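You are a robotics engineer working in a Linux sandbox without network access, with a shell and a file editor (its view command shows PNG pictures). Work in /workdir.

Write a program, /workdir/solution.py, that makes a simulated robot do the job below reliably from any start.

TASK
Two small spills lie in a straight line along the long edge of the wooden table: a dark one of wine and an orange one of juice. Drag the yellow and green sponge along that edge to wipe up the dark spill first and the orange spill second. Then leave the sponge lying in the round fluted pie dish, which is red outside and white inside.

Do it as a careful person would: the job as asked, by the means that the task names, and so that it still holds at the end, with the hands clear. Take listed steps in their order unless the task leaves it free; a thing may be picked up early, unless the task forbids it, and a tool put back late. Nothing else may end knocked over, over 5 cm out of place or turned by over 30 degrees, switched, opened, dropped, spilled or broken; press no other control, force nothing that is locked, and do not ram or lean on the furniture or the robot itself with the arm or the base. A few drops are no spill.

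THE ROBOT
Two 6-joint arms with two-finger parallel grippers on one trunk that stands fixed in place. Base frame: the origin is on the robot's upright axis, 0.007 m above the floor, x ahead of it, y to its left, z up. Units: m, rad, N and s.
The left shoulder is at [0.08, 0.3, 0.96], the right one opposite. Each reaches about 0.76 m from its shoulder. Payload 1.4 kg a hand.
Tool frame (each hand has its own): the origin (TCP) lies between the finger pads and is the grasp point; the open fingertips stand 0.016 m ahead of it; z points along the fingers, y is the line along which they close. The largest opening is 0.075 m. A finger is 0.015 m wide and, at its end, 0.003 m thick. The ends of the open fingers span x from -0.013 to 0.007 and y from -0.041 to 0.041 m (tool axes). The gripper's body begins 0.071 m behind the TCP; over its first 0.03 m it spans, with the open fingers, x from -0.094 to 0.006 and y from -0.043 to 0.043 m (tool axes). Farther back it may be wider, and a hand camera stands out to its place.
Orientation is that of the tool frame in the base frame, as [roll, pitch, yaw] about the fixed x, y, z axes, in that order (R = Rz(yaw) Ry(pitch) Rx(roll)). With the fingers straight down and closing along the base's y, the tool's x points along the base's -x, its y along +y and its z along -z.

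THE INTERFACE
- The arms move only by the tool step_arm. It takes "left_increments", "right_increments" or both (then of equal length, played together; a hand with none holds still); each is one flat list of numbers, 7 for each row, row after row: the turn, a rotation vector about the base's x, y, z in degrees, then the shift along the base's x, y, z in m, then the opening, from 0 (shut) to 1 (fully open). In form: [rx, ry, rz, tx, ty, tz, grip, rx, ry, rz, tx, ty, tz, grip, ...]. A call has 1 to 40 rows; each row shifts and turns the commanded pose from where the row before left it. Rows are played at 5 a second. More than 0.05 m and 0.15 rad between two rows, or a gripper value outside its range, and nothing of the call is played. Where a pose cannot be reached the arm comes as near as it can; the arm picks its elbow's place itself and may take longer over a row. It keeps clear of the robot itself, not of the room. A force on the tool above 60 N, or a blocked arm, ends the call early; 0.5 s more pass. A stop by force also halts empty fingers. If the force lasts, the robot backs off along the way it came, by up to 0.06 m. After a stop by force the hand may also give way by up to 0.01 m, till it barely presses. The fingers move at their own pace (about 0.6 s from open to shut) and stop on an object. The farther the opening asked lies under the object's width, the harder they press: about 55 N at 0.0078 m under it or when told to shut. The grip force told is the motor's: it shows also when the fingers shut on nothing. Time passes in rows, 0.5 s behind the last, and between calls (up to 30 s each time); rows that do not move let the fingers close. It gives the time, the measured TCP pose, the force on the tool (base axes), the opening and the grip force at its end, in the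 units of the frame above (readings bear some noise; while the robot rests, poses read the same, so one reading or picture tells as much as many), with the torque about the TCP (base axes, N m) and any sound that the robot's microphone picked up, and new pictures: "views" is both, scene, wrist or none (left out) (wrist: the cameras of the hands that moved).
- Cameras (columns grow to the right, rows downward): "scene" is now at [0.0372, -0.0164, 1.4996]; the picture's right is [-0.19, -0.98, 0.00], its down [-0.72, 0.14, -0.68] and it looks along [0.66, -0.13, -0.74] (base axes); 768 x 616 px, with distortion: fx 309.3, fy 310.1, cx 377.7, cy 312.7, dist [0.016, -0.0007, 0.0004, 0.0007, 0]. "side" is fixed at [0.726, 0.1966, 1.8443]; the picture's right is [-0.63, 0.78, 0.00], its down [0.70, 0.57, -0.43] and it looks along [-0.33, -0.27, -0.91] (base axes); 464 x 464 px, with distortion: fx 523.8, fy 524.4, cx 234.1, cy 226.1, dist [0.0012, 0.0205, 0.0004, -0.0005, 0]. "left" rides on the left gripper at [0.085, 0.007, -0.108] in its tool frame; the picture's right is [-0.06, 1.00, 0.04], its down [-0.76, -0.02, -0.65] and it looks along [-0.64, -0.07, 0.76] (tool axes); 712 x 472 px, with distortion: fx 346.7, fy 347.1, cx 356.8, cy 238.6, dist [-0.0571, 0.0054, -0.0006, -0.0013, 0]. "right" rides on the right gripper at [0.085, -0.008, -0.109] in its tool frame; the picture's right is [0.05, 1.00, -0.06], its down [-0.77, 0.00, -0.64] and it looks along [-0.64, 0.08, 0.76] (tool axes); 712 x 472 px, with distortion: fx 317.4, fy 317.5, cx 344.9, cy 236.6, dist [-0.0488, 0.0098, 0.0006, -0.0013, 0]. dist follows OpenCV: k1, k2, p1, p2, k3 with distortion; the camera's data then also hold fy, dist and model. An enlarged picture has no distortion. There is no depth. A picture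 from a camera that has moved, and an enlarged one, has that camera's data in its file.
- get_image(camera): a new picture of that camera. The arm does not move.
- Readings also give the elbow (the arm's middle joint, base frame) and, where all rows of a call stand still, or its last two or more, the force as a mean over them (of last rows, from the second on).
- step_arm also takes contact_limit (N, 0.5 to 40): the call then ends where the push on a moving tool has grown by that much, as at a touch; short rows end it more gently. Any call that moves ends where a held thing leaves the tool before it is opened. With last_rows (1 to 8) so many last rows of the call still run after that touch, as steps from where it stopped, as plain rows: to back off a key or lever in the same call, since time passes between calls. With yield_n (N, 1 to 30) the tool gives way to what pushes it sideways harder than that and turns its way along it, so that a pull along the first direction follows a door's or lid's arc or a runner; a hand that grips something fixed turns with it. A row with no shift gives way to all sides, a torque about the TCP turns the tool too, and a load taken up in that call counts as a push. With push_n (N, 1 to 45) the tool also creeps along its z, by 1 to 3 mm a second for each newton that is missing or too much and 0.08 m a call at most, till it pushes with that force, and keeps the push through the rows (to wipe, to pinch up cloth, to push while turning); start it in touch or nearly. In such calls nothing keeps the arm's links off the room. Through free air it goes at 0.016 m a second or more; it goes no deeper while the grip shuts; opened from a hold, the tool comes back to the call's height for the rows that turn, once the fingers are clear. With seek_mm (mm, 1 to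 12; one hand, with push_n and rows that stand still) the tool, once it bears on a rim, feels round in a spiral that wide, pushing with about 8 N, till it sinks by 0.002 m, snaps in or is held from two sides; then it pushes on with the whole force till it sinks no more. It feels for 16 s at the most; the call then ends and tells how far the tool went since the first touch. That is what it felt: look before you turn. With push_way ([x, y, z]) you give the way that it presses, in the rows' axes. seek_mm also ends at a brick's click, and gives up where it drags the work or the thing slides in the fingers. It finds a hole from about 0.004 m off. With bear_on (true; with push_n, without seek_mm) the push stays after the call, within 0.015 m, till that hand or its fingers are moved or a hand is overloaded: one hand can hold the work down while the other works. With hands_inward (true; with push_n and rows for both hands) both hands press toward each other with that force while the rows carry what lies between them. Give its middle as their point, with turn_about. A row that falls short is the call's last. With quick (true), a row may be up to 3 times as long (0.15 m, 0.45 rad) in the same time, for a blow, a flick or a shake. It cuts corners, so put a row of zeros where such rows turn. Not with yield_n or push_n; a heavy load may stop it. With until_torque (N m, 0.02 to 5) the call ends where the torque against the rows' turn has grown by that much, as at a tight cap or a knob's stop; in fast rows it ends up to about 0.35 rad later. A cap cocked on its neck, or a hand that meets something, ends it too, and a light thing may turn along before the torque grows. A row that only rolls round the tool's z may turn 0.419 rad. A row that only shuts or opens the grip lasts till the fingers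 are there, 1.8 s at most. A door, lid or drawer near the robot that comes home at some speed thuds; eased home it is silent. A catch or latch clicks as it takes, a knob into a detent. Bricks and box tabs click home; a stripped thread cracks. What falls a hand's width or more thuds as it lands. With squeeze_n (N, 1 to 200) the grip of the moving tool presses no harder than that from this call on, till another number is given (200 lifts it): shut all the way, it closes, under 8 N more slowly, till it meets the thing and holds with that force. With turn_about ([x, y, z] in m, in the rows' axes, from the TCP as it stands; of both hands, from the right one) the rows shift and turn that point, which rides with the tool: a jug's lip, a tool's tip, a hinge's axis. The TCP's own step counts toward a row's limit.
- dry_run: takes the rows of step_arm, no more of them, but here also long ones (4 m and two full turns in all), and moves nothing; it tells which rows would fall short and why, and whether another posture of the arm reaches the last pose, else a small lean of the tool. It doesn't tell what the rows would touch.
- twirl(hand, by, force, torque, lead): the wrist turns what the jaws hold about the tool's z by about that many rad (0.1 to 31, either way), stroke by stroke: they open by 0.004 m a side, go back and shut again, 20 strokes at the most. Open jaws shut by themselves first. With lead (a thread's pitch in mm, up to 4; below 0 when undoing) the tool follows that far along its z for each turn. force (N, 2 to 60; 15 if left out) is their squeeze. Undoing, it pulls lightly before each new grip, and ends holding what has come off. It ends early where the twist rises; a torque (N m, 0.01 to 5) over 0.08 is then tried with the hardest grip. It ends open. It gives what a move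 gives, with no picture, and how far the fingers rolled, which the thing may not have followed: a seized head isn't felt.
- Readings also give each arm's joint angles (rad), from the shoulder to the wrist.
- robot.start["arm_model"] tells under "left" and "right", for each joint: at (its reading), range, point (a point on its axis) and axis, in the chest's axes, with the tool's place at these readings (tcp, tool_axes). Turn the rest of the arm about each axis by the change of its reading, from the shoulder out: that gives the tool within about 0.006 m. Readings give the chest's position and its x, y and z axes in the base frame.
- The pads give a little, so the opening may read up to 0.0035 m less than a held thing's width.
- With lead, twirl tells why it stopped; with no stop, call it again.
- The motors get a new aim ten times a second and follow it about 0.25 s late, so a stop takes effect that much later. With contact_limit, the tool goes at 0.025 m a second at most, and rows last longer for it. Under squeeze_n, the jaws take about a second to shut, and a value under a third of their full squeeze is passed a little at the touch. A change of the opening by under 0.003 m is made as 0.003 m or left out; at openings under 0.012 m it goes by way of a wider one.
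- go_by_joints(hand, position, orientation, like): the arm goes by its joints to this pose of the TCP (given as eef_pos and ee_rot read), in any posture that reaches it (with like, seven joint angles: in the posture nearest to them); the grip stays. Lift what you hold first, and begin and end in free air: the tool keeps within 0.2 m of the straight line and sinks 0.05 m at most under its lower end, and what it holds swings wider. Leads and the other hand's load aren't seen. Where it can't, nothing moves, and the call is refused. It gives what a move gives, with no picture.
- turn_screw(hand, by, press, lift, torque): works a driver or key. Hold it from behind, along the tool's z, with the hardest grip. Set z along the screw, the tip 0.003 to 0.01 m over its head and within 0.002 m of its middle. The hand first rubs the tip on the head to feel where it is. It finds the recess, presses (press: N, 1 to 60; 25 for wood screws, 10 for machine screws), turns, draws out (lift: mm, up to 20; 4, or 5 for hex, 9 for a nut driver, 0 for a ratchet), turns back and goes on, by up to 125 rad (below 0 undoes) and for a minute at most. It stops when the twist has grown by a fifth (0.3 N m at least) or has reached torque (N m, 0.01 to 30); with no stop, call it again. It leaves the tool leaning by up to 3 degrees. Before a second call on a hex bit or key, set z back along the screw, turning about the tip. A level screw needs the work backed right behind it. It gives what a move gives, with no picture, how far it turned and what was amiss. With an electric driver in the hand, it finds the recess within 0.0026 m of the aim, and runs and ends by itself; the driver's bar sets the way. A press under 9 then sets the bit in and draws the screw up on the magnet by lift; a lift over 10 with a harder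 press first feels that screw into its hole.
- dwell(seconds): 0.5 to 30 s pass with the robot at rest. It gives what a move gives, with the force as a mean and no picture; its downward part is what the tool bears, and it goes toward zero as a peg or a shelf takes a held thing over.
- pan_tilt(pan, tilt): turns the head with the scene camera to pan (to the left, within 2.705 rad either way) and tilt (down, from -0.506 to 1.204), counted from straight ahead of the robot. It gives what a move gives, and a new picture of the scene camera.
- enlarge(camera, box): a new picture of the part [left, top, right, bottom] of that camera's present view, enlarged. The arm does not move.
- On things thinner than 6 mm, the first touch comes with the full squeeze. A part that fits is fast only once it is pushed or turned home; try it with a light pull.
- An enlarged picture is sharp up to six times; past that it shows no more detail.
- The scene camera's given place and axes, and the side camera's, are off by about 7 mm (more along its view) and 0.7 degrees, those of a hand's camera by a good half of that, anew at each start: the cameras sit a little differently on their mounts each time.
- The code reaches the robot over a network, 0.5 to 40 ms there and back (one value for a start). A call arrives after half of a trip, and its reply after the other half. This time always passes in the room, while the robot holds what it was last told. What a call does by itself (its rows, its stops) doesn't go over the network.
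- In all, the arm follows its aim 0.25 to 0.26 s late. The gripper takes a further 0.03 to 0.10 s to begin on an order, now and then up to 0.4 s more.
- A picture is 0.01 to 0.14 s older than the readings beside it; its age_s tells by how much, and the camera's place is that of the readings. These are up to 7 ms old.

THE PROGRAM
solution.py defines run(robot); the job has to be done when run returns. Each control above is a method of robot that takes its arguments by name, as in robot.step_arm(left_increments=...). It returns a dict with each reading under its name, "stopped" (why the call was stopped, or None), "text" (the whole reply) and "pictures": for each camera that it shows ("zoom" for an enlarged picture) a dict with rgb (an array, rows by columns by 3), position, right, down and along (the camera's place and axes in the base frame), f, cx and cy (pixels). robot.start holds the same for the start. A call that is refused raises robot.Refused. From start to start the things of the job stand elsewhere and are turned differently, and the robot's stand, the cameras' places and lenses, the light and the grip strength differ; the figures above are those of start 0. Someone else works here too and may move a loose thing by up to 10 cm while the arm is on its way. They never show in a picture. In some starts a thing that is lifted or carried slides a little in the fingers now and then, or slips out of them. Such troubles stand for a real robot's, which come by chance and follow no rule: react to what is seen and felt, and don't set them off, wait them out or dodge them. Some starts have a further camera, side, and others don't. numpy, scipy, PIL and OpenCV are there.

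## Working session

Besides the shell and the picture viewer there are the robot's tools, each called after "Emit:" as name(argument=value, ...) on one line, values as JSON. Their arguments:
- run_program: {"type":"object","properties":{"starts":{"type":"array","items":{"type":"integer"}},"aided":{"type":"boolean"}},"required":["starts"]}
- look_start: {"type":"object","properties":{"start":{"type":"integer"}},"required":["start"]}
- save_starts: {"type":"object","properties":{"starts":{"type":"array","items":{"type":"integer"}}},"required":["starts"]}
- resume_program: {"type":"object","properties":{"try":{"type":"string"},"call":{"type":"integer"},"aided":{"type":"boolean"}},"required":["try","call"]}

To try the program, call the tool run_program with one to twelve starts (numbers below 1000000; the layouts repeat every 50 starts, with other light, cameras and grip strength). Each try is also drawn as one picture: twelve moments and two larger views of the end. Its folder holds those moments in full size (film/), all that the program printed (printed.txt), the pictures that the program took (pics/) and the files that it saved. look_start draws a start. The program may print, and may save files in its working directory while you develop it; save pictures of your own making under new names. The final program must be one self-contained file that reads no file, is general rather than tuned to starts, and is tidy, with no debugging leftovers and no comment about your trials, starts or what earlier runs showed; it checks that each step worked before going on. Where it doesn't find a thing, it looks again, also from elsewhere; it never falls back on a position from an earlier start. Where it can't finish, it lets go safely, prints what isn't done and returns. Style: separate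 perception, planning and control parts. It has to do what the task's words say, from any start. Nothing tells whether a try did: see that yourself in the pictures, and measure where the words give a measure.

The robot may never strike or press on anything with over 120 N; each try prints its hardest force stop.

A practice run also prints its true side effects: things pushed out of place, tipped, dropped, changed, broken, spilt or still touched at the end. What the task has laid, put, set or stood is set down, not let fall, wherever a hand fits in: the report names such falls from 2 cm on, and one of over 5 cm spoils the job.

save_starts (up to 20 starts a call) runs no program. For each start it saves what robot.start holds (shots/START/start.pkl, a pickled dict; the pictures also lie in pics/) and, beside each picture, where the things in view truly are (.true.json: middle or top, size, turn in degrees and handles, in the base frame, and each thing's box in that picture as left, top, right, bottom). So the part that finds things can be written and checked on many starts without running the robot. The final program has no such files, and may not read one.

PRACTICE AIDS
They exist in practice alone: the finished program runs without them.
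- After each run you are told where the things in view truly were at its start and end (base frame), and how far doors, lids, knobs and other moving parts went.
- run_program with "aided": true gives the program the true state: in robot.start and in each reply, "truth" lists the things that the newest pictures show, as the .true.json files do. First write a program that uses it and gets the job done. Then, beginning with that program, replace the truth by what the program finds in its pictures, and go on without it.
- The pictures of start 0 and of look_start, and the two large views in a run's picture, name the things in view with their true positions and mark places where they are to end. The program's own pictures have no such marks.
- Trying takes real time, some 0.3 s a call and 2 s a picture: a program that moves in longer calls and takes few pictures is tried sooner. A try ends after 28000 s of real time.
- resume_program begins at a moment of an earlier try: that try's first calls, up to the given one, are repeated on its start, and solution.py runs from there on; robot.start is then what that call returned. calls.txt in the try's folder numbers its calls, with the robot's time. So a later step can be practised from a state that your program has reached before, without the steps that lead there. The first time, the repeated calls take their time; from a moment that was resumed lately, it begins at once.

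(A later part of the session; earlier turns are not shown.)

```bash
cd /workdir && ls runs | tail -14; cat runs/034_start30/log.txt | grep -v "^    t=" | cut -c1-260 | head -150
```

```text
033_start69
033_start7
034_start18
034_start23
034_start25
034_start26
034_start27
034_start28
034_start29
034_start30
034_start31
034_start58
034_start67
034_start68
  pic0 get_image left truth [0.427, 0.121, 0.91] 71 top 0.926 NEW pie dish [0.505, -0.082, 0.916] NEW wine glass [0.471, 0.321, 0.946] NEW wine glass [0.64, -0.252, 0.946] 
  pic1 get_image right truth [0.427, 0.121, 0.91] 71 top 0.926 
  pic2 get_image scene truth [0.427, 0.121, 0.91] 71 top 0.926 
  pic3 enlarge scene truth [0.427, 0.121, 0.91] 71 top 0.926 
  scene sponge (0.424,0.122,0.900,71) dish [ 0.498 -0.078] 0.128 glasses [0.468 0.319] [ 0.623 -0.242] wine [0.678 0.119] wet [0. 0.] [33. 32.] juice [ 0.701 -0.036] wet [0. 0.] [31. 19.]
drag Lpin(-0,35,88) (0.424,0.122,0.900,71) (0.409,0.118,0.900,71) (0.395,0.114,0.900,71) via (0.382,0.215,1.066,94) (0.382,0.215,1.066,94) (0.392,0.201,1.003,79)
  pic4 enlarge scene truth [0.427, 0.121, 0.91] 71 top 0.926 
  scene sponge (0.424,0.122,0.900,71) dish [ 0.498 -0.078] 0.128 glasses [ 0.623 -0.242] [0.468 0.319] wine [0.678 0.119] wet [0. 0.] [33. 32.] juice [ 0.701 -0.036] wet [0. 0.] [31. 19.]
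  pic5 get_image left truth [0.427, 0.121, 0.91] 71 top 0.926 
  measured (0.428,0.121,0.887,75) expected (0.424,0.122,0.900,71) error so far [0. 0. 0.]
  pic6 get_image left truth [0.427, 0.121, 0.91] 71 top 0.926 
  measured (0.429,0.126,0.902,73) expected (0.424,0.122,0.900,71) error so far [ 0.004 -0.001 -0.013]
  pic7 enlarge scene truth [0.415, 0.119, 0.91] 70 top 0.926 
  spill visible True wine [0.678 0.119] wet [0. 0.] [33. 32.] juice [ 0.701 -0.036] wet [0. 0.] [31. 19.]
  scene sponge (0.412,0.119,0.900,70) dish [ 0.498 -0.078] 0.128 glasses [0.468 0.319] [ 0.623 -0.242] wine [0.678 0.119] wet [0. 0.] [33. 32.] juice [ 0.701 -0.036] wet [0. 0.] [31. 19.]
take Lgrip-15/0 (0.412,0.119,0.900,70) via (0.194,0.502,1.071,55) (0.194,0.502,1.071,55) (0.383,0.144,0.978,73)
  pic8 enlarge scene truth [0.415, 0.119, 0.91] 70 top 0.926 
  scene sponge (0.412,0.119,0.900,70) dish [ 0.498 -0.078] 0.128 glasses [ 0.623 -0.242] [0.468 0.319] wine [0.678 0.119] wet [0. 0.] [33. 32.] juice [ 0.701 -0.036] wet [0. 0.] [31. 19.]
  pic9 get_image left truth [0.415, 0.119, 0.91] 70 top 0.926 
  measured (0.405,0.115,0.904,71) expected (0.412,0.119,0.900,70) error so far [ 0.009  0.003 -0.011]
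  pic10 get_image left truth [0.415, 0.119, 0.91] 70 top 0.926 
  measured (0.412,0.119,0.900,71) expected (0.412,0.119,0.900,70) error so far [ 0.003 -0.    -0.007]
    STOPPED stopped in row 2 (left hand): the held thing left the tool; the commanded pose is now the measured one
set aside Lgrip-15/0 (0.380,0.128,0.900,90) via (0.412,0.119,0.960,71) (0.412,0.119,0.960,71) (0.380,0.128,0.960,90)
  pic11 get_image left truth [0.38, 0.128, 0.91] 89 top 0.926 
  pic12 enlarge scene truth [0.38, 0.128, 0.91] 89 top 0.926 
  spill visible True wine [0.678 0.119] wet [0. 0.] [33. 32.] juice [ 0.701 -0.036] wet [0. 0.] [31. 19.]
  scene sponge (0.378,0.129,0.900,88) dish [ 0.498 -0.078] 0.128 glasses [0.468 0.319] [ 0.623 -0.242] wine [0.678 0.119] wet [0. 0.] [33. 32.] juice [ 0.701 -0.036] wet [0. 0.] [31. 19.]
take Lgrip42/32 (0.378,0.129,0.900,88) via (0.201,0.505,1.067,55) (0.201,0.505,1.067,55) (0.336,0.171,0.971,86)
  pic13 enlarge scene truth [0.38, 0.128, 0.91] 89 top 0.926 
  scene sponge (0.378,0.129,0.900,88) dish [ 0.498 -0.078] 0.128 glasses [ 0.623 -0.242] [0.468 0.319] wine [0.678 0.119] wet [0. 0.] [33. 32.] juice [ 0.701 -0.036] wet [0. 0.] [31. 19.]
  pic14 get_image left truth [0.38, 0.128, 0.91] 89 top 0.926 
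  measured (0.376,0.128,0.898,90) expected (0.378,0.129,0.900,88) error so far [ 0.003 -0.    -0.007]
  pic15 get_image left truth [0.38, 0.128, 0.91] 89 top 0.926 
  measured (0.378,0.128,0.899,90) expected (0.378,0.129,0.900,88) error so far [ 0.001 -0.001 -0.009]
    STOPPED stopped in row 3 (left hand): the held thing left the tool; the commanded pose is now the measured one
wipe Lgrip42/32 (0.673,0.159,0.900,170) (0.677,0.105,0.900,170) (0.681,0.106,0.900,170) (0.677,0.159,0.900,170) via (0.378,0.161,0.960,90) (0.473,0.150,0.974,140) (0.641,0.164,0.960,170)
  pic16 enlarge scene truth [0.65, 0.278, 0.929] 28 top 0.95 
  scene sponge (0.378,0.129,0.900,88) dish [ 0.498 -0.077] 0.128 glasses [0.469 0.313] [ 0.623 -0.242] wine [0.678 0.119] wet [0. 0.] [33. 32.] juice [ 0.701 -0.036] wet [0. 0.] [31. 19.]
The wine is wiped up.
  spill visible True juice [ 0.701 -0.036] wet [0. 0.] [31. 19.]
set aside Lgrip42/32 (0.655,0.092,0.900,165) via (0.627,0.270,0.960,28) (0.623,0.114,0.960,167) (0.624,0.100,0.960,165)
  pic17 get_image left truth [0.649, 0.095, 0.91] 166 top 0.926 
  pic18 enlarge scene truth [0.649, 0.095, 0.91] 166 top 0.926 
  spill visible True juice [ 0.701 -0.036] wet [0. 0.] [31. 19.]
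  scene sponge (0.641,0.096,0.900,167) dish [ 0.498 -0.078] 0.128 glasses [0.468 0.319] [ 0.623 -0.242] juice [ 0.701 -0.036] wet [0. 0.] [31. 19.]
drag Lpin(-60,62,70) (0.641,0.096,0.900,167) (0.669,0.021,0.900,167) (0.697,-0.055,0.900,167) via (0.560,0.196,1.083,54) (0.560,0.196,1.083,54) (0.619,0.146,0.996,45)
  pic19 enlarge scene truth [0.649, 0.095, 0.91] 166 top 0.926 
  scene sponge (0.641,0.096,0.900,167) dish [ 0.498 -0.078] 0.128 glasses [0.469 0.317] [ 0.623 -0.242] juice [ 0.701 -0.036] wet [0. 0.] [31. 19.]
  pic20 get_image left truth [0.649, 0.095, 0.91] 166 top 0.926 
  measured (0.653,0.095,0.896,167) expected (0.641,0.096,0.900,167) error so far [ 0.002 -0.001 -0.009]
  pic21 enlarge scene truth [0.718, -0.057, 0.91] 168 top 0.926 
  spill visible True juice [ 0.701 -0.036] wet [0. 0.] [31. 19.]
  scene sponge (0.710,-0.052,0.900,168) dish [ 0.498 -0.078] 0.128 glasses [0.468 0.319] [ 0.623 -0.242] juice [ 0.701 -0.036] wet [0. 0.] [31. 19.]
drag over Lpin(-35,77,-92) (0.710,-0.052,0.900,168) (0.710,-0.051,0.900,168) (0.702,0.046,0.900,168) via (0.515,0.324,1.115,66) (0.580,0.141,1.082,58) (0.620,0.052,1.034,49)
  pic22 enlarge scene truth [0.718, -0.057, 0.91] 168 top 0.926 
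  scene sponge (0.710,-0.052,0.900,168) dish [ 0.498 -0.078] 0.128 glasses [ 0.623 -0.242] [0.436 0.296] [0.468 0.319] juice [ 0.701 -0.036] wet [0. 0.] [31. 19.]
  pic23 get_image left truth [0.718, -0.057, 0.91] 168 top 0.926 
  measured (0.745,-0.068,0.896,165) expected (0.710,-0.052,0.900,168) error so far [ 0.013 -0.002 -0.014]
Setback: the hand's camera does not show the sponge where it was.
  pic24 enlarge scene truth [0.718, -0.057, 0.91] 168 top 0.926 
  spill visible True juice [ 0.701 -0.036] wet [0. 0.] [31. 19.]
  scene sponge (0.710,-0.053,0.900,168) dish [ 0.498 -0.078] 0.128 glasses [0.468 0.319] [ 0.623 -0.242] juice [ 0.701 -0.036] wet [0. 0.] [31. 19.]
drag over Lpin(-35,77,-92) (0.710,-0.053,0.900,168) (0.710,-0.052,0.900,168) (0.702,0.046,0.900,168) via (0.344,0.308,1.079,62) (0.499,0.140,1.138,48) (0.643,0.045,1.016,44)
  pic25 enlarge scene truth [0.718, -0.057, 0.91] 168 top 0.926 
  scene sponge (0.710,-0.053,0.900,168) dish [ 0.498 -0.078] 0.128 glasses [ 0.623 -0.242] [0.468 0.319] juice [ 0.701 -0.036] wet [0. 0.] [31. 19.]
  pic26 get_image left truth [0.718, -0.057, 0.91] 168 top 0.926 
  measured (0.712,-0.061,0.906,168) expected (0.710,-0.053,0.900,168) error so far [ 0.013 -0.002 -0.014]
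  pic27 get_image left truth [0.718, -0.057, 0.91] 168 top 0.926 
  measured (0.734,-0.059,0.893,164) expected (0.710,-0.053,0.900,168) error so far [ 0.015 -0.01  -0.008]
Setback: the hand's camera does not show the sponge where it was.
  pic28 enlarge scene truth [0.718, -0.057, 0.91] 168 top 0.926 
  spill visible True juice [ 0.701 -0.036] wet [0. 0.] [31. 19.]
  scene sponge (0.710,-0.052,0.900,168) dish [ 0.498 -0.078] 0.128 glasses [0.468 0.319] [ 0.623 -0.242] juice [ 0.701 -0.036] wet [0. 0.] [31. 19.]
drag over Lpin(-35,77,-92) (0.710,-0.052,0.900,168) (0.710,-0.051,0.900,168) (0.702,0.046,0.900,168) via (0.437,0.179,1.124,64) (0.437,0.179,1.124,64) (0.626,0.032,1.028,48)
  pic29 enlarge scene truth [0.718, -0.057, 0.91] 168 top 0.926 
  scene sponge (0.710,-0.052,0.900,168) dish [ 0.498 -0.078] 0.128 glasses [ 0.623 -0.242] [0.468 0.319] juice [ 0.701 -0.036] wet [0. 0.] [31. 19.]
  pic30 get_image left truth [0.718, -0.057, 0.91] 168 top 0.926 
  measured (0.710,-0.050,0.897,168) expected (0.710,-0.052,0.900,168) error so far [ 0.015 -0.01  -0.008]
  pic31 get_image left truth [0.718, -0.057, 0.91] 168 top 0.926 
  measured (0.732,-0.061,0.897,165) expected (0.710,-0.052,0.900,168) error so far [ 0.015 -0.009 -0.011]
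Setback: the hand's camera does not show the sponge where it was.
  pic32 enlarge scene truth [0.718, -0.057, 0.91] 168 top 0.926 
  spill visible True juice [ 0.701 -0.036] wet [0. 0.] [31. 19.]
  scene sponge (0.710,-0.052,0.900,168) dish [ 0.498 -0.078] 0.128 glasses [0.468 0.319] [ 0.623 -0.242] juice [ 0.701 -0.036] wet [0. 0.] [31. 19.]
drag over Lpin(-35,77,-92) (0.710,-0.052,0.900,168) (0.710,-0.051,0.900,168) (0.702,0.046,0.900,168) via (0.342,0.467,1.077,59) (0.500,0.351,1.135,64) (0.632,0.038,1.035,41)
  pic33 enlarge scene truth [0.718, -0.057, 0.91] 168 top 0.926 
  scene sponge (0.710,-0.052,0.900,168) dish [ 0.498 -0.078] 0.128 glasses [ 0.623 -0.242] [0.468 0.319] juice [ 0.701 -0.036] wet [0. 0.] [31. 19.]
  pic34 get_image left truth [0.718, -0.057, 0.91] 168 top 0.926 
  measured (0.711,-0.056,0.902,169) expected (0.710,-0.052,0.900,168) error so far [ 0.015 -0.009 -0.011]
  pic35 get_image left truth [0.718, -0.057, 0.91] 168 top 0.926 
  measured (0.747,-0.057,0.891,165) expected (0.710,-0.052,0.900,168) error so far [ 0.016 -0.012 -0.009]
Setback: the hand's camera does not show the sponge where it was.
  pic36 enlarge scene truth [0.718, -0.057, 0.91] 168 top 0.926 
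  spill visible True juice [ 0.701 -0.036] wet [0. 0.] [31. 19.]
  scene sponge (0.710,-0.053,0.900,169) dish [ 0.498 -0.078] 0.128 glasses [0.468 0.319] [ 0.623 -0.242] juice [ 0.701 -0.036] wet [0. 0.] [31. 19.]
drag over Rpin(15,54,88) (0.710,-0.053,0.900,169) (0.710,-0.052,0.900,169) (0.702,0.046,0.900,169) via (0.203,-0.505,1.060,125) (0.203,-0.505,1.060,125) (0.621,-0.063,1.063,105)
  pic37 enlarge scene truth [0.718, -0.057, 0.91] 168 top 0.926 
  scene sponge (0.710,-0.053,0.900,169) dish [ 0.498 -0.076] 0.127 glasses [0.468 0.319] [ 0.623 -0.242] juice [ 0.701 -0.036] wet [0. 0.] [31. 19.]
  pic38 get_image right truth [0.718, -0.057, 0.91] 168 top 0.926 
  measured (0.722,-0.054,0.900,167) expected (0.710,-0.053,0.900,169) error so far [0. 0. 0.]
Setback: the hand has no room at the sponge.
  pic39 enlarge scene truth [0.718, -0.057, 0.91] 168 top 0.926 
  spill visible True juice [ 0.701 -0.036] wet [0. 0.] [31. 19.]
  scene sponge (0.710,-0.052,0.900,168) dish [ 0.498 -0.078] 0.128 glasses [0.468 0.319] [ 0.623 -0.242] juice [ 0.701 -0.036] wet [0. 0.] [31. 19.]
drag over Lpin(-35,77,-92) (0.710,-0.052,0.900,168) (0.710,-0.051,0.900,168) (0.702,0.046,0.900,168) via (0.187,0.516,1.069,55) (0.347,0.391,1.119,69) (0.623,0.009,1.060,66)
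  pic40 enlarge scene truth [0.718, -0.057, 0.91] 168 top 0.926 
  scene sponge (0.710,-0.052,0.900,168) dish [ 0.498 -0.078] 0.127 glasses [ 0.623 -0.242] [0.468 0.319] juice [ 0.701 -0.036] wet [0. 0.] [31. 19.]
  pic41 get_image left truth [0.718, -0.057, 0.91] 168 top 0.926 
  measured (0.712,-0.049,0.900,168) expected (0.710,-0.052,0.900,168) error so far [ 0.016 -0.012 -0.009]
  pic42 get_image left truth [0.718, -0.057, 0.91] 168 top 0.926 
  measured (0.734,-0.057,0.894,166) expected (0.710,-0.052,0.900,168) error so far [ 0.018 -0.009 -0.009]
Setback: the hand's camera does not show the sponge where it was.
  pic43 enlarge scene truth [0.718, -0.057, 0.91] 168 top 0.926 
  spill visible True juice [ 0.701 -0.036] wet [0. 0.] [31. 19.]
  scene sponge (0.710,-0.052,0.900,168) dish [ 0.498 -0.078] 0.128 glasses [0.468 0.319] [ 0.623 -0.242] juice [ 0.701 -0.036] wet [0. 0.] [31. 19.]
drag over Lpin(-30,73,-92) (0.710,-0.052,0.900,168) (0.710,-0.051,0.900,168) (0.702,0.046,0.900,168) via (0.584,0.082,1.102,52) (0.584,0.082,1.102,52) (0.650,0.048,1.020,49)
  pic44 enlarge scene truth [0.718, -0.057, 0.91] 168 top 0.926 
  scene sponge (0.710,-0.052,0.900,168) dish [ 0.498 -0.078] 0.128 glasses [ 0.623 -0.242] [0.468 0.319] juice [ 0.701 -0.036] wet [0. 0.] [31. 19.]
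  pic45 get_image left truth [0.718, -0.057, 0.91] 168 top 0.926 
  measured (0.708,-0.056,0.901,169) expected (0.710,-0.052,0.900,168) error so far [ 0.018 -0.009 -0.009]
  pic46 get_image left truth [0.718, -0.057, 0.91] 168 top 0.926 
  measured (0.708,-0.051,0.899,167) expected (0.710,-0.052,0.900,168) error so far [ 0.015 -0.012 -0.008]
  pic47 enlarge scene truth [0.703, 0.025, 0.91] 161 top 0.926 
  spill visible False juice [ 0.701 -0.036] wet [-24.   3.] [ 7. 14.]
  scene sponge (0.696,0.027,0.900,162) dish [ 0.498 -0.078] 0.128 glasses [0.468 0.319] [ 0.623 -0.242] juice [ 0.701 -0.036] wet [-24.   3.] [ 7. 14.]
drag Lpin(-30,62,-88) (0.696,0.027,0.900,162) (0.695,0.001,0.900,162) (0.695,-0.025,0.900,162) via (0.418,0.383,1.091,65) (0.573,0.193,1.107,59) (0.598,0.087,1.007,57)
  pic48 enlarge scene truth [0.703, 0.025, 0.91] 161 top 0.926 
  scene sponge (0.696,0.027,0.900,162) dish [ 0.498 -0.078] 0.128 glasses [ 0.623 -0.242] [0.438 0.298] [0.468 0.319] juice [ 0.701 -0.036] wet [-24.   3.] [ 7. 14.]
  pic49 get_image left truth [0.703, 0.025, 0.91] 161 top 0.926 
  measured (0.697,0.033,0.897,161) expected (0.696,0.027,0.900,162) error so far [ 0.013 -0.011 -0.009]
  pic50 enlarge scene truth [0.707, -0.02, 0.91] 162 top 0.926 
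  spill visible False juice [ 0.701 -0.036] wet [-25.   3.] [ 8. 14.]
  scene sponge (0.700,-0.017,0.900,163) dish [ 0.498 -0.078] 0.128 glasses [0.468 0.319] [ 0.623 -0.242] juice [ 0.701 -0.036] wet [-25.   3.] [ 8. 14.]
drag over Lpin(-60,68,70) (0.700,-0.017,0.900,163) (0.700,-0.016,0.900,163) (0.694,0.050,0.900,163) via (0.605,0.181,1.129,61) (0.605,0.181,1.129,61) (0.664,0.069,0.998,35)
  pic51 enlarge scene truth [0.707, -0.02, 0.91] 162 top 0.926 
  scene sponge (0.700,-0.017,0.900,163) dish [ 0.498 -0.078] 0.128 glasses [ 0.623 -0.242] [0.468 0.319] juice [ 0.701 -0.036] wet [-25.   3.] [ 8. 14.]
  pic52 get_image left truth [0.707, -0.02, 0.91] 162 top 0.926 
  measured (0.696,-0.019,0.901,162) expected (0.700,-0.017,0.900,163) error so far [ 0.014 -0.005 -0.012]
  pic53 enlarge scene truth [0.695, 0.03, 0.91] 161 top 0.926 
  spill visible False juice [ 0.701 -0.036] wet [-26.   5.] [ 7. 14.]
  scene sponge (0.686,0.033,0.900,161) dish [ 0.498 -0.077] 0.128 glasses [0.468 0.319] [ 0.623 -0.242] juice [ 0.701 -0.036] wet [-26.   5.] [ 7. 14.]
drag Lpin(-30,62,-88) (0.686,0.033,0.900,161) (0.690,0.004,0.900,161) (0.695,-0.025,0.900,161) via (0.507,0.114,1.054,61) (0.507,0.114,1.054,61) (0.580,0.093,1.008,59)
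  pic54 enlarge scene truth [0.695, 0.03, 0.91] 161 top 0.926 
  scene sponge (0.686,0.033,0.900,161) dish [ 0.498 -0.077] 0.128 glasses [ 0.623 -0.242] [0.468 0.319] juice [ 0.701 -0.036] wet [-26.   5.] [ 7. 14.]
  pic55 get_image left truth [0.695, 0.03, 0.91] 161 top 0.926 
  measured (0.691,0.034,0.899,161) expected (0.686,0.033,0.900,161) error so far [ 0.01  -0.006 -0.011]
  pic56 enlarge scene truth [0.709, -0.026, 0.91] 163 top 0.926 
  spill visible False juice [ 0.701 -0.036] wet [-27.   5.] [ 8. 14.]
  scene sponge (0.702,-0.023,0.900,164) dish [ 0.498 -0.077] 0.128 glasses [0.468 0.319] [ 0.623 -0.242] juice [ 0.701 -0.036] wet [-27.   5.] [ 8. 14.]
```

```bash
cd /workdir && ls runs/034_start30/pics | sed -n 22,50p | tr '\n' ' '; cat dev/mont.py; cat dev/all.sh; cat dev/p1.py; cat dev/common.py
```

```text
017_left.png 025_zoom.json 025_zoom.png 028_zoom.json 028_zoom.png 032_left.json 032_left.png 037_left.json 037_left.png 055_left.json 055_left.png 058_zoom.json 058_zoom.png 061_zoom.json 061_zoom.png 065_left.json 065_left.png 069_left.json 069_left.png 086_zoom.json 086_zoom.png 092_left.json 092_left.png 096_zoom.json 096_zoom.png 099_zoom.json 099_zoom.png 104_left.json 104_left.png import sys,cv2,numpy as np
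# usage: mont.py cols width files...
cols=int(sys.argv[1]); w=int(sys.argv[2]); fs=sys.argv[3:]
ims=[]
for f in fs:
    im=cv2.imread(f); im=cv2.resize(im,(w,int(im.shape[0]*w/im.shape[1])),interpolation=cv2.INTER_AREA)
    cv2.putText(im,'/'.join(f.replace('/pics','').split('/')[-2:])[-30:],(3,14),0,0.45,(0,255,0),1); ims.append(im)
while len(ims)%cols: ims.append(np.zeros_like(ims[-1]))
rows=[]
for r in range(0,len(ims),cols):
    h=max(i.shape[0] for i in ims[r:r+cols]); rows.append(np.hstack([np.pad(i,((0,h-i.shape[0]),(0,0),(0,0))) for i in ims[r:r+cols]]))
cv2.imwrite('/workdir/m.png',np.vstack(rows))
export OMP_NUM_THREADS=1 OPENBLAS_NUM_THREADS=1
echo "$@" | tr ' ' '\n' | xargs -P 2 -n 2 python p1.py | sort -n
from common import *
for n,d in dataset([int(a) for a in sys.argv[1:]]):
    t=truth(d); J=Job(FakeRobot(d)); t0=time.time(); J.eyes.survey(); sc=J.scene
    for arm in J.rig.arms: arm.error+=at_height(t['sponge'][0],t['z'])-place_of(sc.sponge)
    o=f'{n} g{len(sc.glasses)} '; hold=None; k=0
    try:
      for k in range(16):
        P=Planner(sc,J.grips)
        m=P.begin() if hold is None else P.proceed(hold,tool)
        h=m.hold; c=P.space.arm_cost(h.arm,m.sponges@h.tool,GRIP_WIDTH if m.purpose=='wipe' else h.opening).max()
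        if hold is None: sc.tried.append(m.sponges[0]@h.tool); h.arm.calibrated=True
        if m.purpose in('wipe','drag over'): sc.tried.clear()
        if hold is None and P.space.route(h.arm,m.route[-1],h.backed_off(m.sponges[0]@h.tool),h.opening) is None: o+=' NOROUTE'
        if m.purpose=='take': hold=h; tool=shifted(m.sponges[0]@h.tool,CARRY*UP); o+=f'| {hs(m)} {c:.1f}'
        elif m.purpose.startswith('drag'):
            sc.sponge=m.sponges[-1]; o+=f'| {hs(m)} {m.purpose}{ps(sc.sponge)} {c:.1f} '
            if m.purpose=='drag over': sc.spills.pop(0)
        elif m.purpose=='wipe':
            tool=shifted(m.sponges[-1]@h.tool,CARRY*UP); sp=sc.spills[0]
            r=way_out_of_sight(sc,h,tool)
            o+=f" wipe(y{np.degrees(yaw_of(m.sponges[0])-sp.area.yaw)%180:.0f} {sp.area.to_local(place_of(m.sponges[0]))[0]:.2f}) {c:.1f}"; sc.spills.pop(0)
            if r is None: hold=None; sc.sponge=m.sponges[-1]; o+=' letgo '
            else: tool=r[-1]
        elif m.purpose=='set aside': hold=None; sc.sponge=m.sponges[0]; o+=f' aside{ps(sc.sponge)} {c:.1f} '
        else:
            s=m.sponges[-1]; o+=f' place off{length(place_of(s)[:2]-sc.dish.centre):.2f} tilt{np.degrees(np.arccos(s[2,2])):.0f} {c:.1f}'; break
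    except Setback as e: o+=' !!! '+str(e)
    print(o.replace(',0.900',''),f'[{(time.time()-t0)/(k+1):.1f}s]',flush=True)
import glob,pickle,json,sys,time
src=''.join(open(f).read() for f in sorted(glob.glob('/workdir/src/*.py')))
open('/tmp/sol.py','w').write(src); sys.path.insert(0,'/tmp')
from sol import *
import sol
np.set_printoptions(linewidth=200,suppress=True,precision=3)
def mont(ims,cols,w=None,name='/workdir/m.png'):
    if w: ims=[cv2.resize(i,(w,int(i.shape[0]*w/i.shape[1])),interpolation=cv2.INTER_AREA) for i in ims]
    H=max(i.shape[0] for i in ims); W=max(i.shape[1] for i in ims)
    ims=[np.pad(i,((0,H-i.shape[0]),(0,W-i.shape[1]),(0,0))) for i in ims]
    while len(ims)%cols: ims.append(np.zeros_like(ims[0]))
    cv2.imwrite(name,np.vstack([np.hstack(ims[r:r+cols]) for r in range(0,len(ims),cols)])[:,:,::-1])
def label(im,t,s=0.6):
    im=np.ascontiguousarray(im); cv2.putText(im,str(t),(3,int(28*s)),0,s,(0,255,0),1 if s<0.8 else 2); return im
def sps(s):
    c=np.array(s['corners']);e=[c[1]-c[0]+c[2]-c[3],c[2]-c[1]+c[3]-c[0]];L=[np.linalg.norm(x[:2]) for x in e];k=int(np.argmax(L))
    return np.array(s['centre']), np.arctan2(e[k][1],e[k][0])%np.pi
def dataset(only=None):
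    for n in sorted(int(f.split('/')[-1][:-4]) for f in glob.glob('/workdir/data/*.pkl')):
        if not only or n in only: yield n,pickle.load(open(f'/workdir/data/{n}.pkl','rb'))
def truth(d):
    t=d['start_truth']; dish=[x for x in t if x['name']=='pie dish'][0]
    return dict(z=dish['foot_top_z'][0],dish=dish,sponge=sps([x for x in t if x['name']=='sponge'][0]),glasses=np.array([x['centre'][:2] for x in t if x['name']=='wine glass']))
class FakeRobot:
    class Refused(Exception): pass
    def __init__(s,d): s.d=d; s.start=d['scene']
    def get_image(s,camera): return s.d['scene']
    def pan_tilt(s,**k): print('PAN'); return s.d['scene']
    def enlarge(s,**k): return s.d['table']
def hs(m):
    h=m.hold; T=h.tool if isinstance(h,Grip) else m.sponges[0]@h.tool
    z=T[:3,2]; lean=np.degrees(np.arccos(-z[2])); az=np.degrees(np.arctan2(z[1],z[0]))
    if isinstance(h,Grip): return f"{h.arm.name[0].upper()}grip{lean*np.sign(z[0]+1e-9):.0f}/{abs(T[0,3])*1000:.0f}"
    r=tool_axes(az,lean).T@T[:3,:3]
    return f"{h.arm.name[0].upper()}pin({az:.0f},{lean:.0f},{np.degrees(np.arctan2(r[1,0],r[0,0])):.0f})"
def ps(p): return f"({p[0,3]:.3f},{p[1,3]:.3f},{p[2,3]:.3f},{np.degrees(yaw_of(p)):.0f})"
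def loadpic(path):
    d=json.load(open(path+'.json')); d['rgb']=cv2.imread(path+'.png')[:,:,::-1].copy(); return d
```

```bash
cd /workdir && F=($(ls runs/034_start30/pics/*.png | grep -v "/000_")); python dev/mont.py 3 600 ${F[22]} ${F[23]} ${F[26]} ${F[27]} ${F[45]} ${F[46]} ${F[47]} ${F[53]} ${F[48]}; sed -n '150,$p' <(cat runs/034_start30/log.txt | grep -v "^    t=" | cut -c1-220)
```

```text
  scene sponge (0.702,-0.023,0.900,164) dish [ 0.498 -0.077] 0.128 glasses [0.468 0.319] [ 0.623 -0.242] juice [ 0.701 -0.036] wet [-27.   5.] [ 8. 14.]
drag over Lpin(-35,73,-92) (0.702,-0.023,0.900,164) (0.701,-0.022,0.900,164) (0.695,0.052,0.900,164) via (0.385,0.373,1.112,66) (0.550,0.168,1.097,58) (0.642,0.048,1.007,52)
  pic57 enlarge scene truth [0.709, -0.026, 0.91] 163 top 0.926 
  scene sponge (0.702,-0.023,0.900,164) dish [ 0.498 -0.077] 0.128 glasses [ 0.623 -0.242] [0.468 0.319] juice [ 0.701 -0.036] wet [-27.   5.] [ 8. 14.]
  pic58 get_image left truth [0.709, -0.026, 0.91] 163 top 0.926 
  measured (0.705,-0.022,0.899,161) expected (0.702,-0.023,0.900,164) error so far [ 0.015 -0.005 -0.011]
  pic59 enlarge scene truth [0.704, 0.034, 0.91] 157 top 0.926 
The juice is wiped up.
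  spill visible True 
  scene sponge (0.697,0.036,0.900,158) dish [ 0.498 -0.077] 0.128 glasses [0.468 0.319] [ 0.623 -0.242] 
drag Lpin(-15,62,-88) (0.697,0.036,0.900,158) (0.659,0.077,0.900,158) (0.622,0.119,0.900,158) via (0.253,0.467,1.098,60) (0.595,0.252,1.095,67) (0.629,0.094,0.994,57)
  pic60 enlarge scene truth [0.704, 0.034, 0.91] 157 top 0.926 
  scene sponge (0.697,0.036,0.900,158) dish [ 0.498 -0.077] 0.128 glasses [ 0.623 -0.242] [0.468 0.319] 
  pic61 get_image left truth [0.704, 0.034, 0.91] 157 top 0.926 
  measured (0.692,0.037,0.901,158) expected (0.697,0.036,0.900,158) error so far [ 0.018 -0.005 -0.012]
  pic62 enlarge scene truth [0.631, 0.111, 0.91] 156 top 0.926 
  spill visible True 
  scene sponge (0.624,0.111,0.900,157) dish [ 0.498 -0.077] 0.128 glasses [0.468 0.319] [ 0.623 -0.242] 
take Lgrip42/20 (0.624,0.111,0.900,157) via (0.207,0.518,1.078,49) (0.423,0.176,1.094,8) (0.601,0.165,0.983,167)
  pic63 enlarge scene truth [0.631, 0.111, 0.91] 156 top 0.926 
  scene sponge (0.624,0.111,0.900,157) dish [ 0.498 -0.077] 0.128 glasses [ 0.623 -0.242] [0.438 0.294] [0.468 0.319] 
  pic64 get_image left truth [0.631, 0.111, 0.91] 156 top 0.926 
  measured (0.618,0.113,0.900,158) expected (0.624,0.111,0.900,157) error so far [ 0.014 -0.004 -0.011]
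  pic65 get_image left truth [0.631, 0.111, 0.91] 156 top 0.926 
  measured (0.625,0.113,0.900,158) expected (0.624,0.111,0.900,157) error so far [ 0.008 -0.002 -0.011]
    STOPPED stopped in row 2 (left hand): the held thing left the tool; the commanded pose is now the measured one
place Lgrip42/20 (0.470,-0.053,0.981,135) (0.480,-0.062,0.945,135) (0.491,-0.071,0.908,135) via (0.605,0.119,0.960,158) (0.557,0.074,1.000,142) (0.456,-0.039,1.006,135)
  pic66 enlarge scene truth [0.475, -0.058, 0.977] 135 top 0.997 
  scene sponge (0.624,0.111,0.900,157) dish [ 0.498 -0.078] 0.127 glasses [ 0.623 -0.242] [0.438 0.294] [0.468 0.319] 
  pic67 get_image left truth [0.494, -0.073, 0.917] 134 top 0.933 
  pic68 enlarge scene truth [0.494, -0.073, 0.917] 134 top 0.933 
  spill visible True 
  scene sponge (0.489,-0.069,0.908,134) dish [ 0.498 -0.077] 0.128 glasses [0.468 0.319] [ 0.623 -0.242] 
The sponge lies in the pie dish.
Lpin(-0,35,88) Lgrip-15/0 (stop) aside Lgrip42/32 (stop) wipe:wine aside Lpin(-60,62,70) Lpin(-35,77,-92):juice [the hand's camera does not show the sponge where it was] Lpin(-35,77,-92):juice [the hand's camera does not
```

View /workdir/m.png

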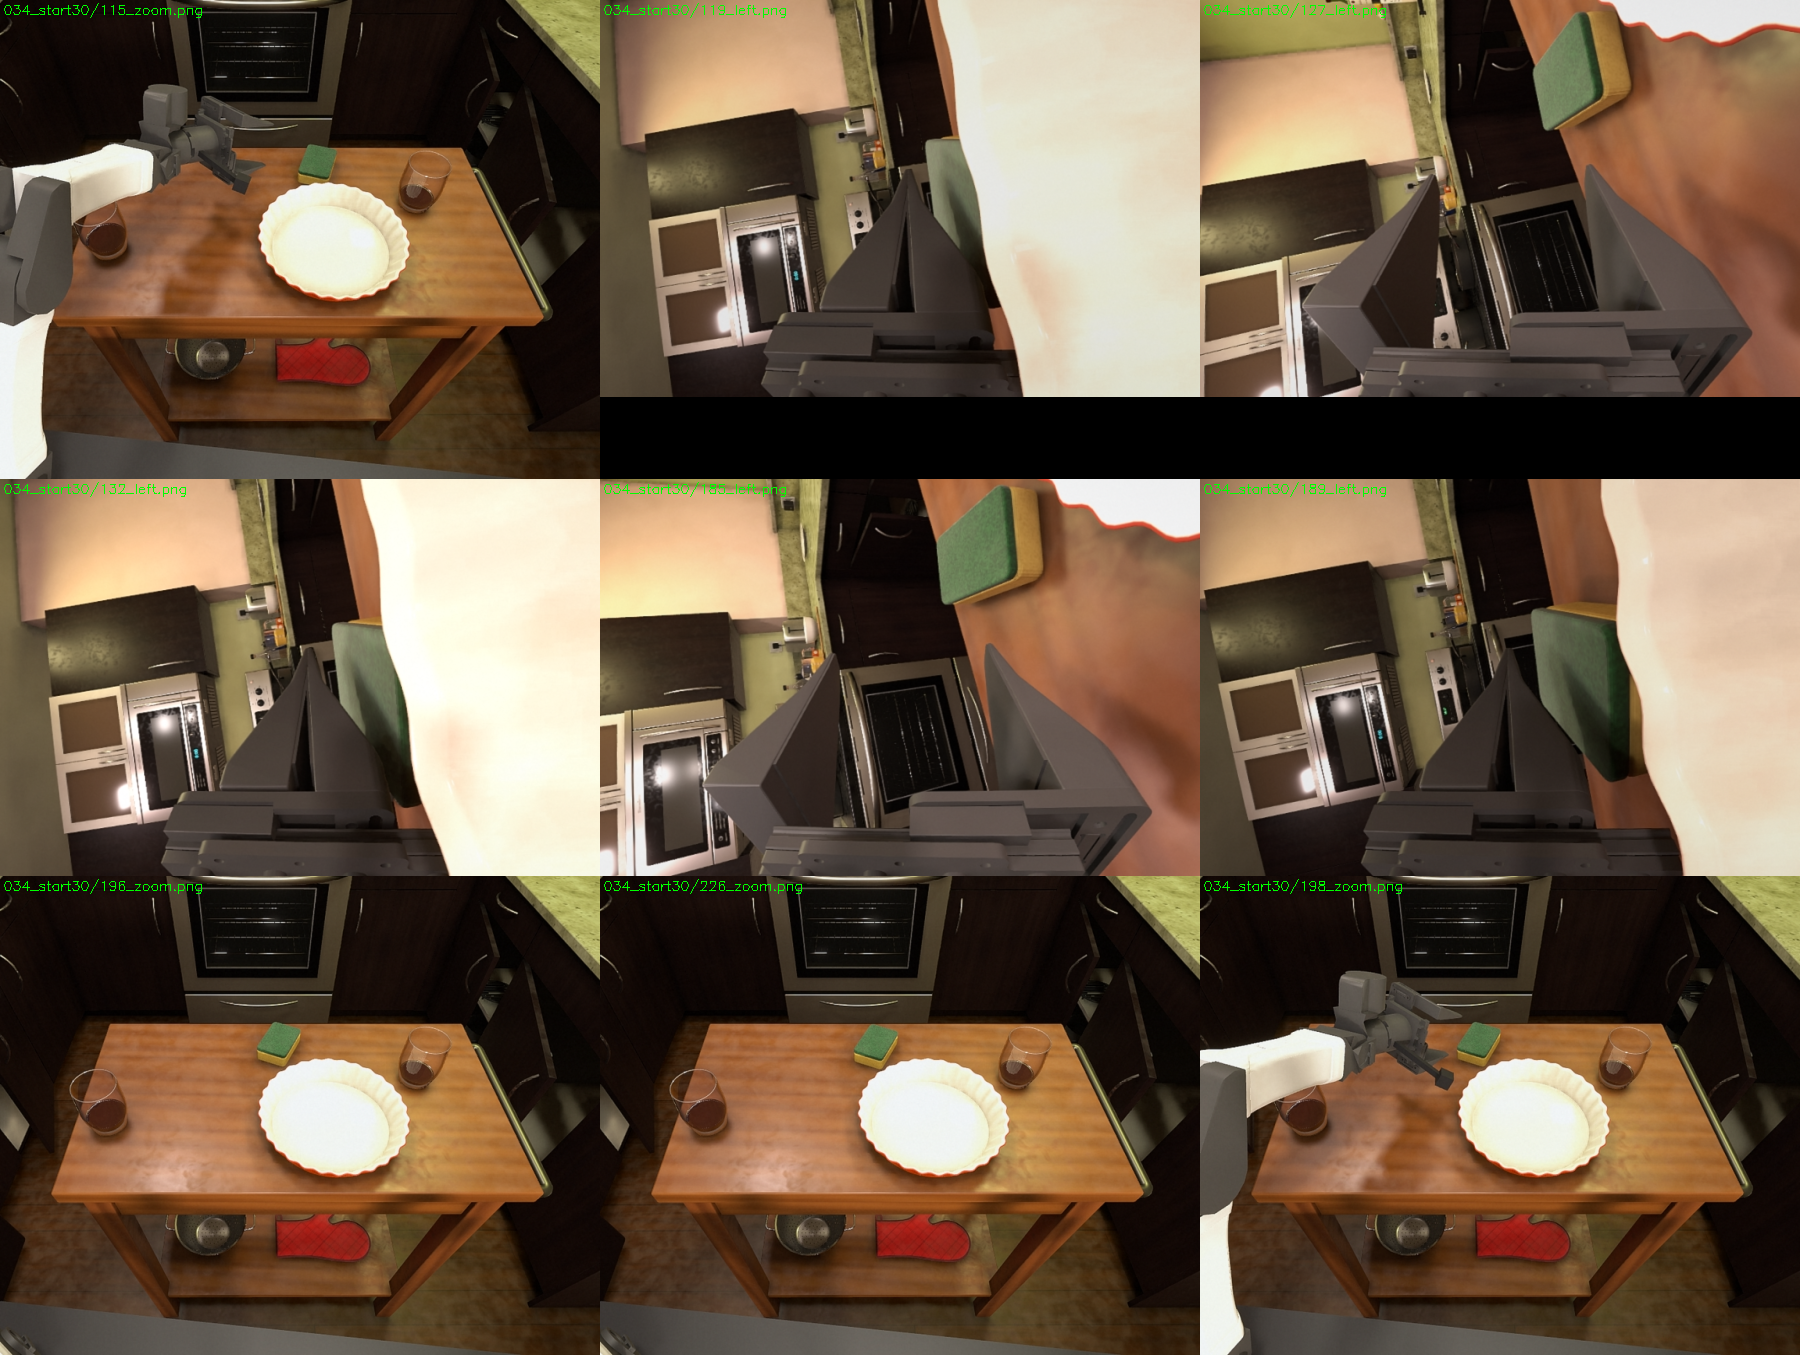

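```bash
cd /workdir && cat > dev/g1.py <<'E'
import glob,re,sys,numpy as np
np.set_printoptions(linewidth=200,suppress=True,precision=3)
for f in sorted(sum([glob.glob(f'/workdir/runs/{p}_*/log.txt') for p in sys.argv[1:]],[])):
    L=open(f).read().split('\n')
    for i,l in enumerate(L):
        if l.startswith('drag'):
            P=[np.array(list(map(float,m.split(',')))) for m in re.findall(r' \(([-\d.,]+)\)',l.split('via')[0])]
            nxt=next((j for j in range(i+1,len(L)) if L[j].startswith(('drag','take','Setback','The sponge'))),len(L)-1)
            if L[nxt].startswith('Setback'): continue
            sc=[x for x in L[i:nxt] if x.startswith('  scene')][-1]
            got=np.array(list(map(float,re.search(r'\(([-\d.,]+)\)',sc)[1].split(','))))
            k=max(j for j in range(i,nxt) if L[j].startswith('  measured'))
            at=[np.array(list(map(float,re.search(r'at \[(.*?)\]',x)[1].split()))) for x in L[k:nxt] if x.startswith('    t=')]
            w=(P[-1]-P[0])[:2]; d=np.linalg.norm(w); w/=d; n=np.array([-w[1],w[0]])
            print(f.split('/')[-2],l.split(' (')[0].ljust(28),f'len {d*1000:4.0f} dir {np.degrees(np.arctan2(w[1],w[0])):5.0f} along {(got-P[-1])[:2]@w*1000:4.0f} across {(got-P[-1])[:2]@n*1000:4.0f} yaw {(got[3]-P[-1][3]+90)%180-90:4.0f}  tcp-sponge {(at[0]-P[-1][:3])[:2]@w*1000:4.0f} {(at[1]-P[-1][:3])[:2]@w*1000:4.0f} z {at[0][2]}')
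E
python dev/g1.py 029 032 034
```

```text
029_start12 drag over Rpin(45,54,-70)    len  157 dir   -79 along  -19 across    8 yaw    4  tcp-sponge  -20  -21 z 0.938
029_start12 drag over Lpin(-15,54,-88)   len   79 dir    91 along  -14 across   -4 yaw   -2  tcp-sponge  -28  -29 z 0.935
029_start12 drag over Lpin(-0,54,-88)    len   80 dir   -93 along   -5 across    7 yaw    1  tcp-sponge  -19  -22 z 0.939
029_start12 drag over Rpin(15,45,88)     len  170 dir   -90 along  -11 across    8 yaw   -2  tcp-sponge  -28  -30 z 0.936
029_start2 drag Rpin(15,35,-88)         len  103 dir   157 along  -11 across    1 yaw    0  tcp-sponge  -30  -30 z 0.941
029_start7 drag Rpin(15,54,88)          len   92 dir  -174 along    5 across   -5 yaw    1  tcp-sponge  -20  -19 z 0.933
029_start8 drag Rpin(-0,45,-88)         len   72 dir  -151 along  -11 across    4 yaw   -2  tcp-sponge  -16  -15 z 0.94
032_start11 drag Rpin(-0,62,88)          len  114 dir  -179 along   -7 across    3 yaw   -1  tcp-sponge  -17  -19 z 0.933
032_start13 drag Lpin(-45,62,88)         len  116 dir   157 along   -6 across   -7 yaw    1  tcp-sponge  -22  -23 z 0.931
032_start14 drag Rpin(-0,54,-88)         len   94 dir   178 along  -10 across    3 yaw    4  tcp-sponge  -23  -23 z 0.936
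032_start15 drag Rpin(-15,68,88)         len  203 dir  -177 along   -7 across    4 yaw   -1  tcp-sponge  -10  -11 z 0.93
032_start16 drag Rpin(-0,54,-88)         len  114 dir   165 along  -10 across   -4 yaw    0  tcp-sponge  -24  -24 z 0.936
032_start17 drag Rpin(-15,73,88)         len  275 dir  -174 along   -6 across    4 yaw    0  tcp-sponge  -11  -11 z 0.931
032_start19 drag Rpin(-0,54,88)          len  114 dir   177 along   -7 across   -2 yaw   -2  tcp-sponge  -22  -23 z 0.935
032_start22 drag Lpin(-30,54,88)         len   80 dir   148 along   -8 across   -2 yaw    1  tcp-sponge  -12  -13 z 0.936
032_start24 drag over Rpin(60,54,-70)    len  190 dir   -80 along   -9 across    8 yaw    3  tcp-sponge  -13  -16 z 0.933
032_start24 drag Rpin(-0,54,-88)         len  151 dir   145 along  -11 across   -8 yaw    4  tcp-sponge  -26  -27 z 0.933
034_start18 drag Rpin(-25,80,76)         len   30 dir  -165 along  -20 across   -5 yaw   12  tcp-sponge   20   20 z 0.928
034_start18 drag Rpin(-20,80,76)         len   30 dir   104 along  -19 across   -6 yaw    5  tcp-sponge   18    9 z 0.934
034_start18 drag Rpin(-20,77,92)         len   30 dir  -150 along  -15 across   -3 yaw    8  tcp-sponge    9    7 z 0.932
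034_start18 drag Rpin(-25,77,92)         len  119 dir   118 along  -15 across   -1 yaw   -3  tcp-sponge    0   -3 z 0.933
034_start18 drag Rpin(10,73,92)          len  194 dir  -167 along   -6 across    2 yaw   -1  tcp-sponge  -15  -15 z 0.933
034_start26 drag Rpin(0,62,88)           len  176 dir  -166 along    7 across   -2 yaw    2  tcp-sponge  -16  -16 z 0.933
034_start27 drag Rpin(-40,73,-76)        len   30 dir    45 along   -5 across   -8 yaw   -3  tcp-sponge  -29  -31 z 0.935
034_start28 drag Rpin(-15,62,-70)        len  264 dir   150 along  -17 across    6 yaw   -2  tcp-sponge  -23  -24 z 0.934
034_start29 drag Rpin(-25,73,-92)        len  173 dir   153 along   -6 across   -5 yaw   -2  tcp-sponge  -13  -13 z 0.939
034_start30 drag Lpin(-0,35,88)          len   30 dir  -165 along  -18 across   -0 yaw   -1  tcp-sponge  -24  -26 z 0.939
034_start30 drag Lpin(-60,62,70)         len  161 dir   -70 along    2 across   13 yaw    1  tcp-sponge  -38  -37 z 0.933
034_start30 drag over Lpin(-30,73,-92)   len   98 dir    95 along  -18 across    8 yaw   -6  tcp-sponge   -9  -11 z 0.931
034_start30 drag Lpin(-30,62,-88)        len   52 dir   -91 along   -8 across    5 yaw    1  tcp-sponge  -22  -26 z 0.935
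034_start30 drag over Lpin(-60,68,70)    len   67 dir    95 along  -16 across    9 yaw   -2  tcp-sponge  -13  -16 z 0.93
034_start30 drag Lpin(-30,62,-88)        len   59 dir   -81 along   -1 across    7 yaw    3  tcp-sponge  -27  -29 z 0.935
034_start30 drag over Lpin(-35,73,-92)   len   75 dir    95 along  -16 across   -1 yaw   -6  tcp-sponge  -21  -23 z 0.935
034_start30 drag Lpin(-15,62,-88)        len  112 dir   132 along   -7 across    4 yaw   -1  tcp-sponge  -19  -20 z 0.932
034_start31 drag Lpin(-30,54,-88)        len  129 dir   -68 along   -2 across    2 yaw    0  tcp-sponge  -34  -35 z 0.936
034_start31 drag over Lpin(-45,62,-88)   len  101 dir    96 along  -16 across   -7 yaw    0  tcp-sponge  -19  -21 z 0.933
034_start58 drag Rpin(-15,54,-88)        len   67 dir  -145 along   -9 across    9 yaw    2  tcp-sponge  -15  -18 z 0.935
034_start67 drag Rpin(-20,73,92)         len  242 dir  -174 along  -10 across    3 yaw   -1  tcp-sponge  -12  -13 z 0.932
034_start67 drag Rpin(-15,54,-88)        len   78 dir   158 along  -11 across    1 yaw    2  tcp-sponge  -17  -18 z 0.935
```

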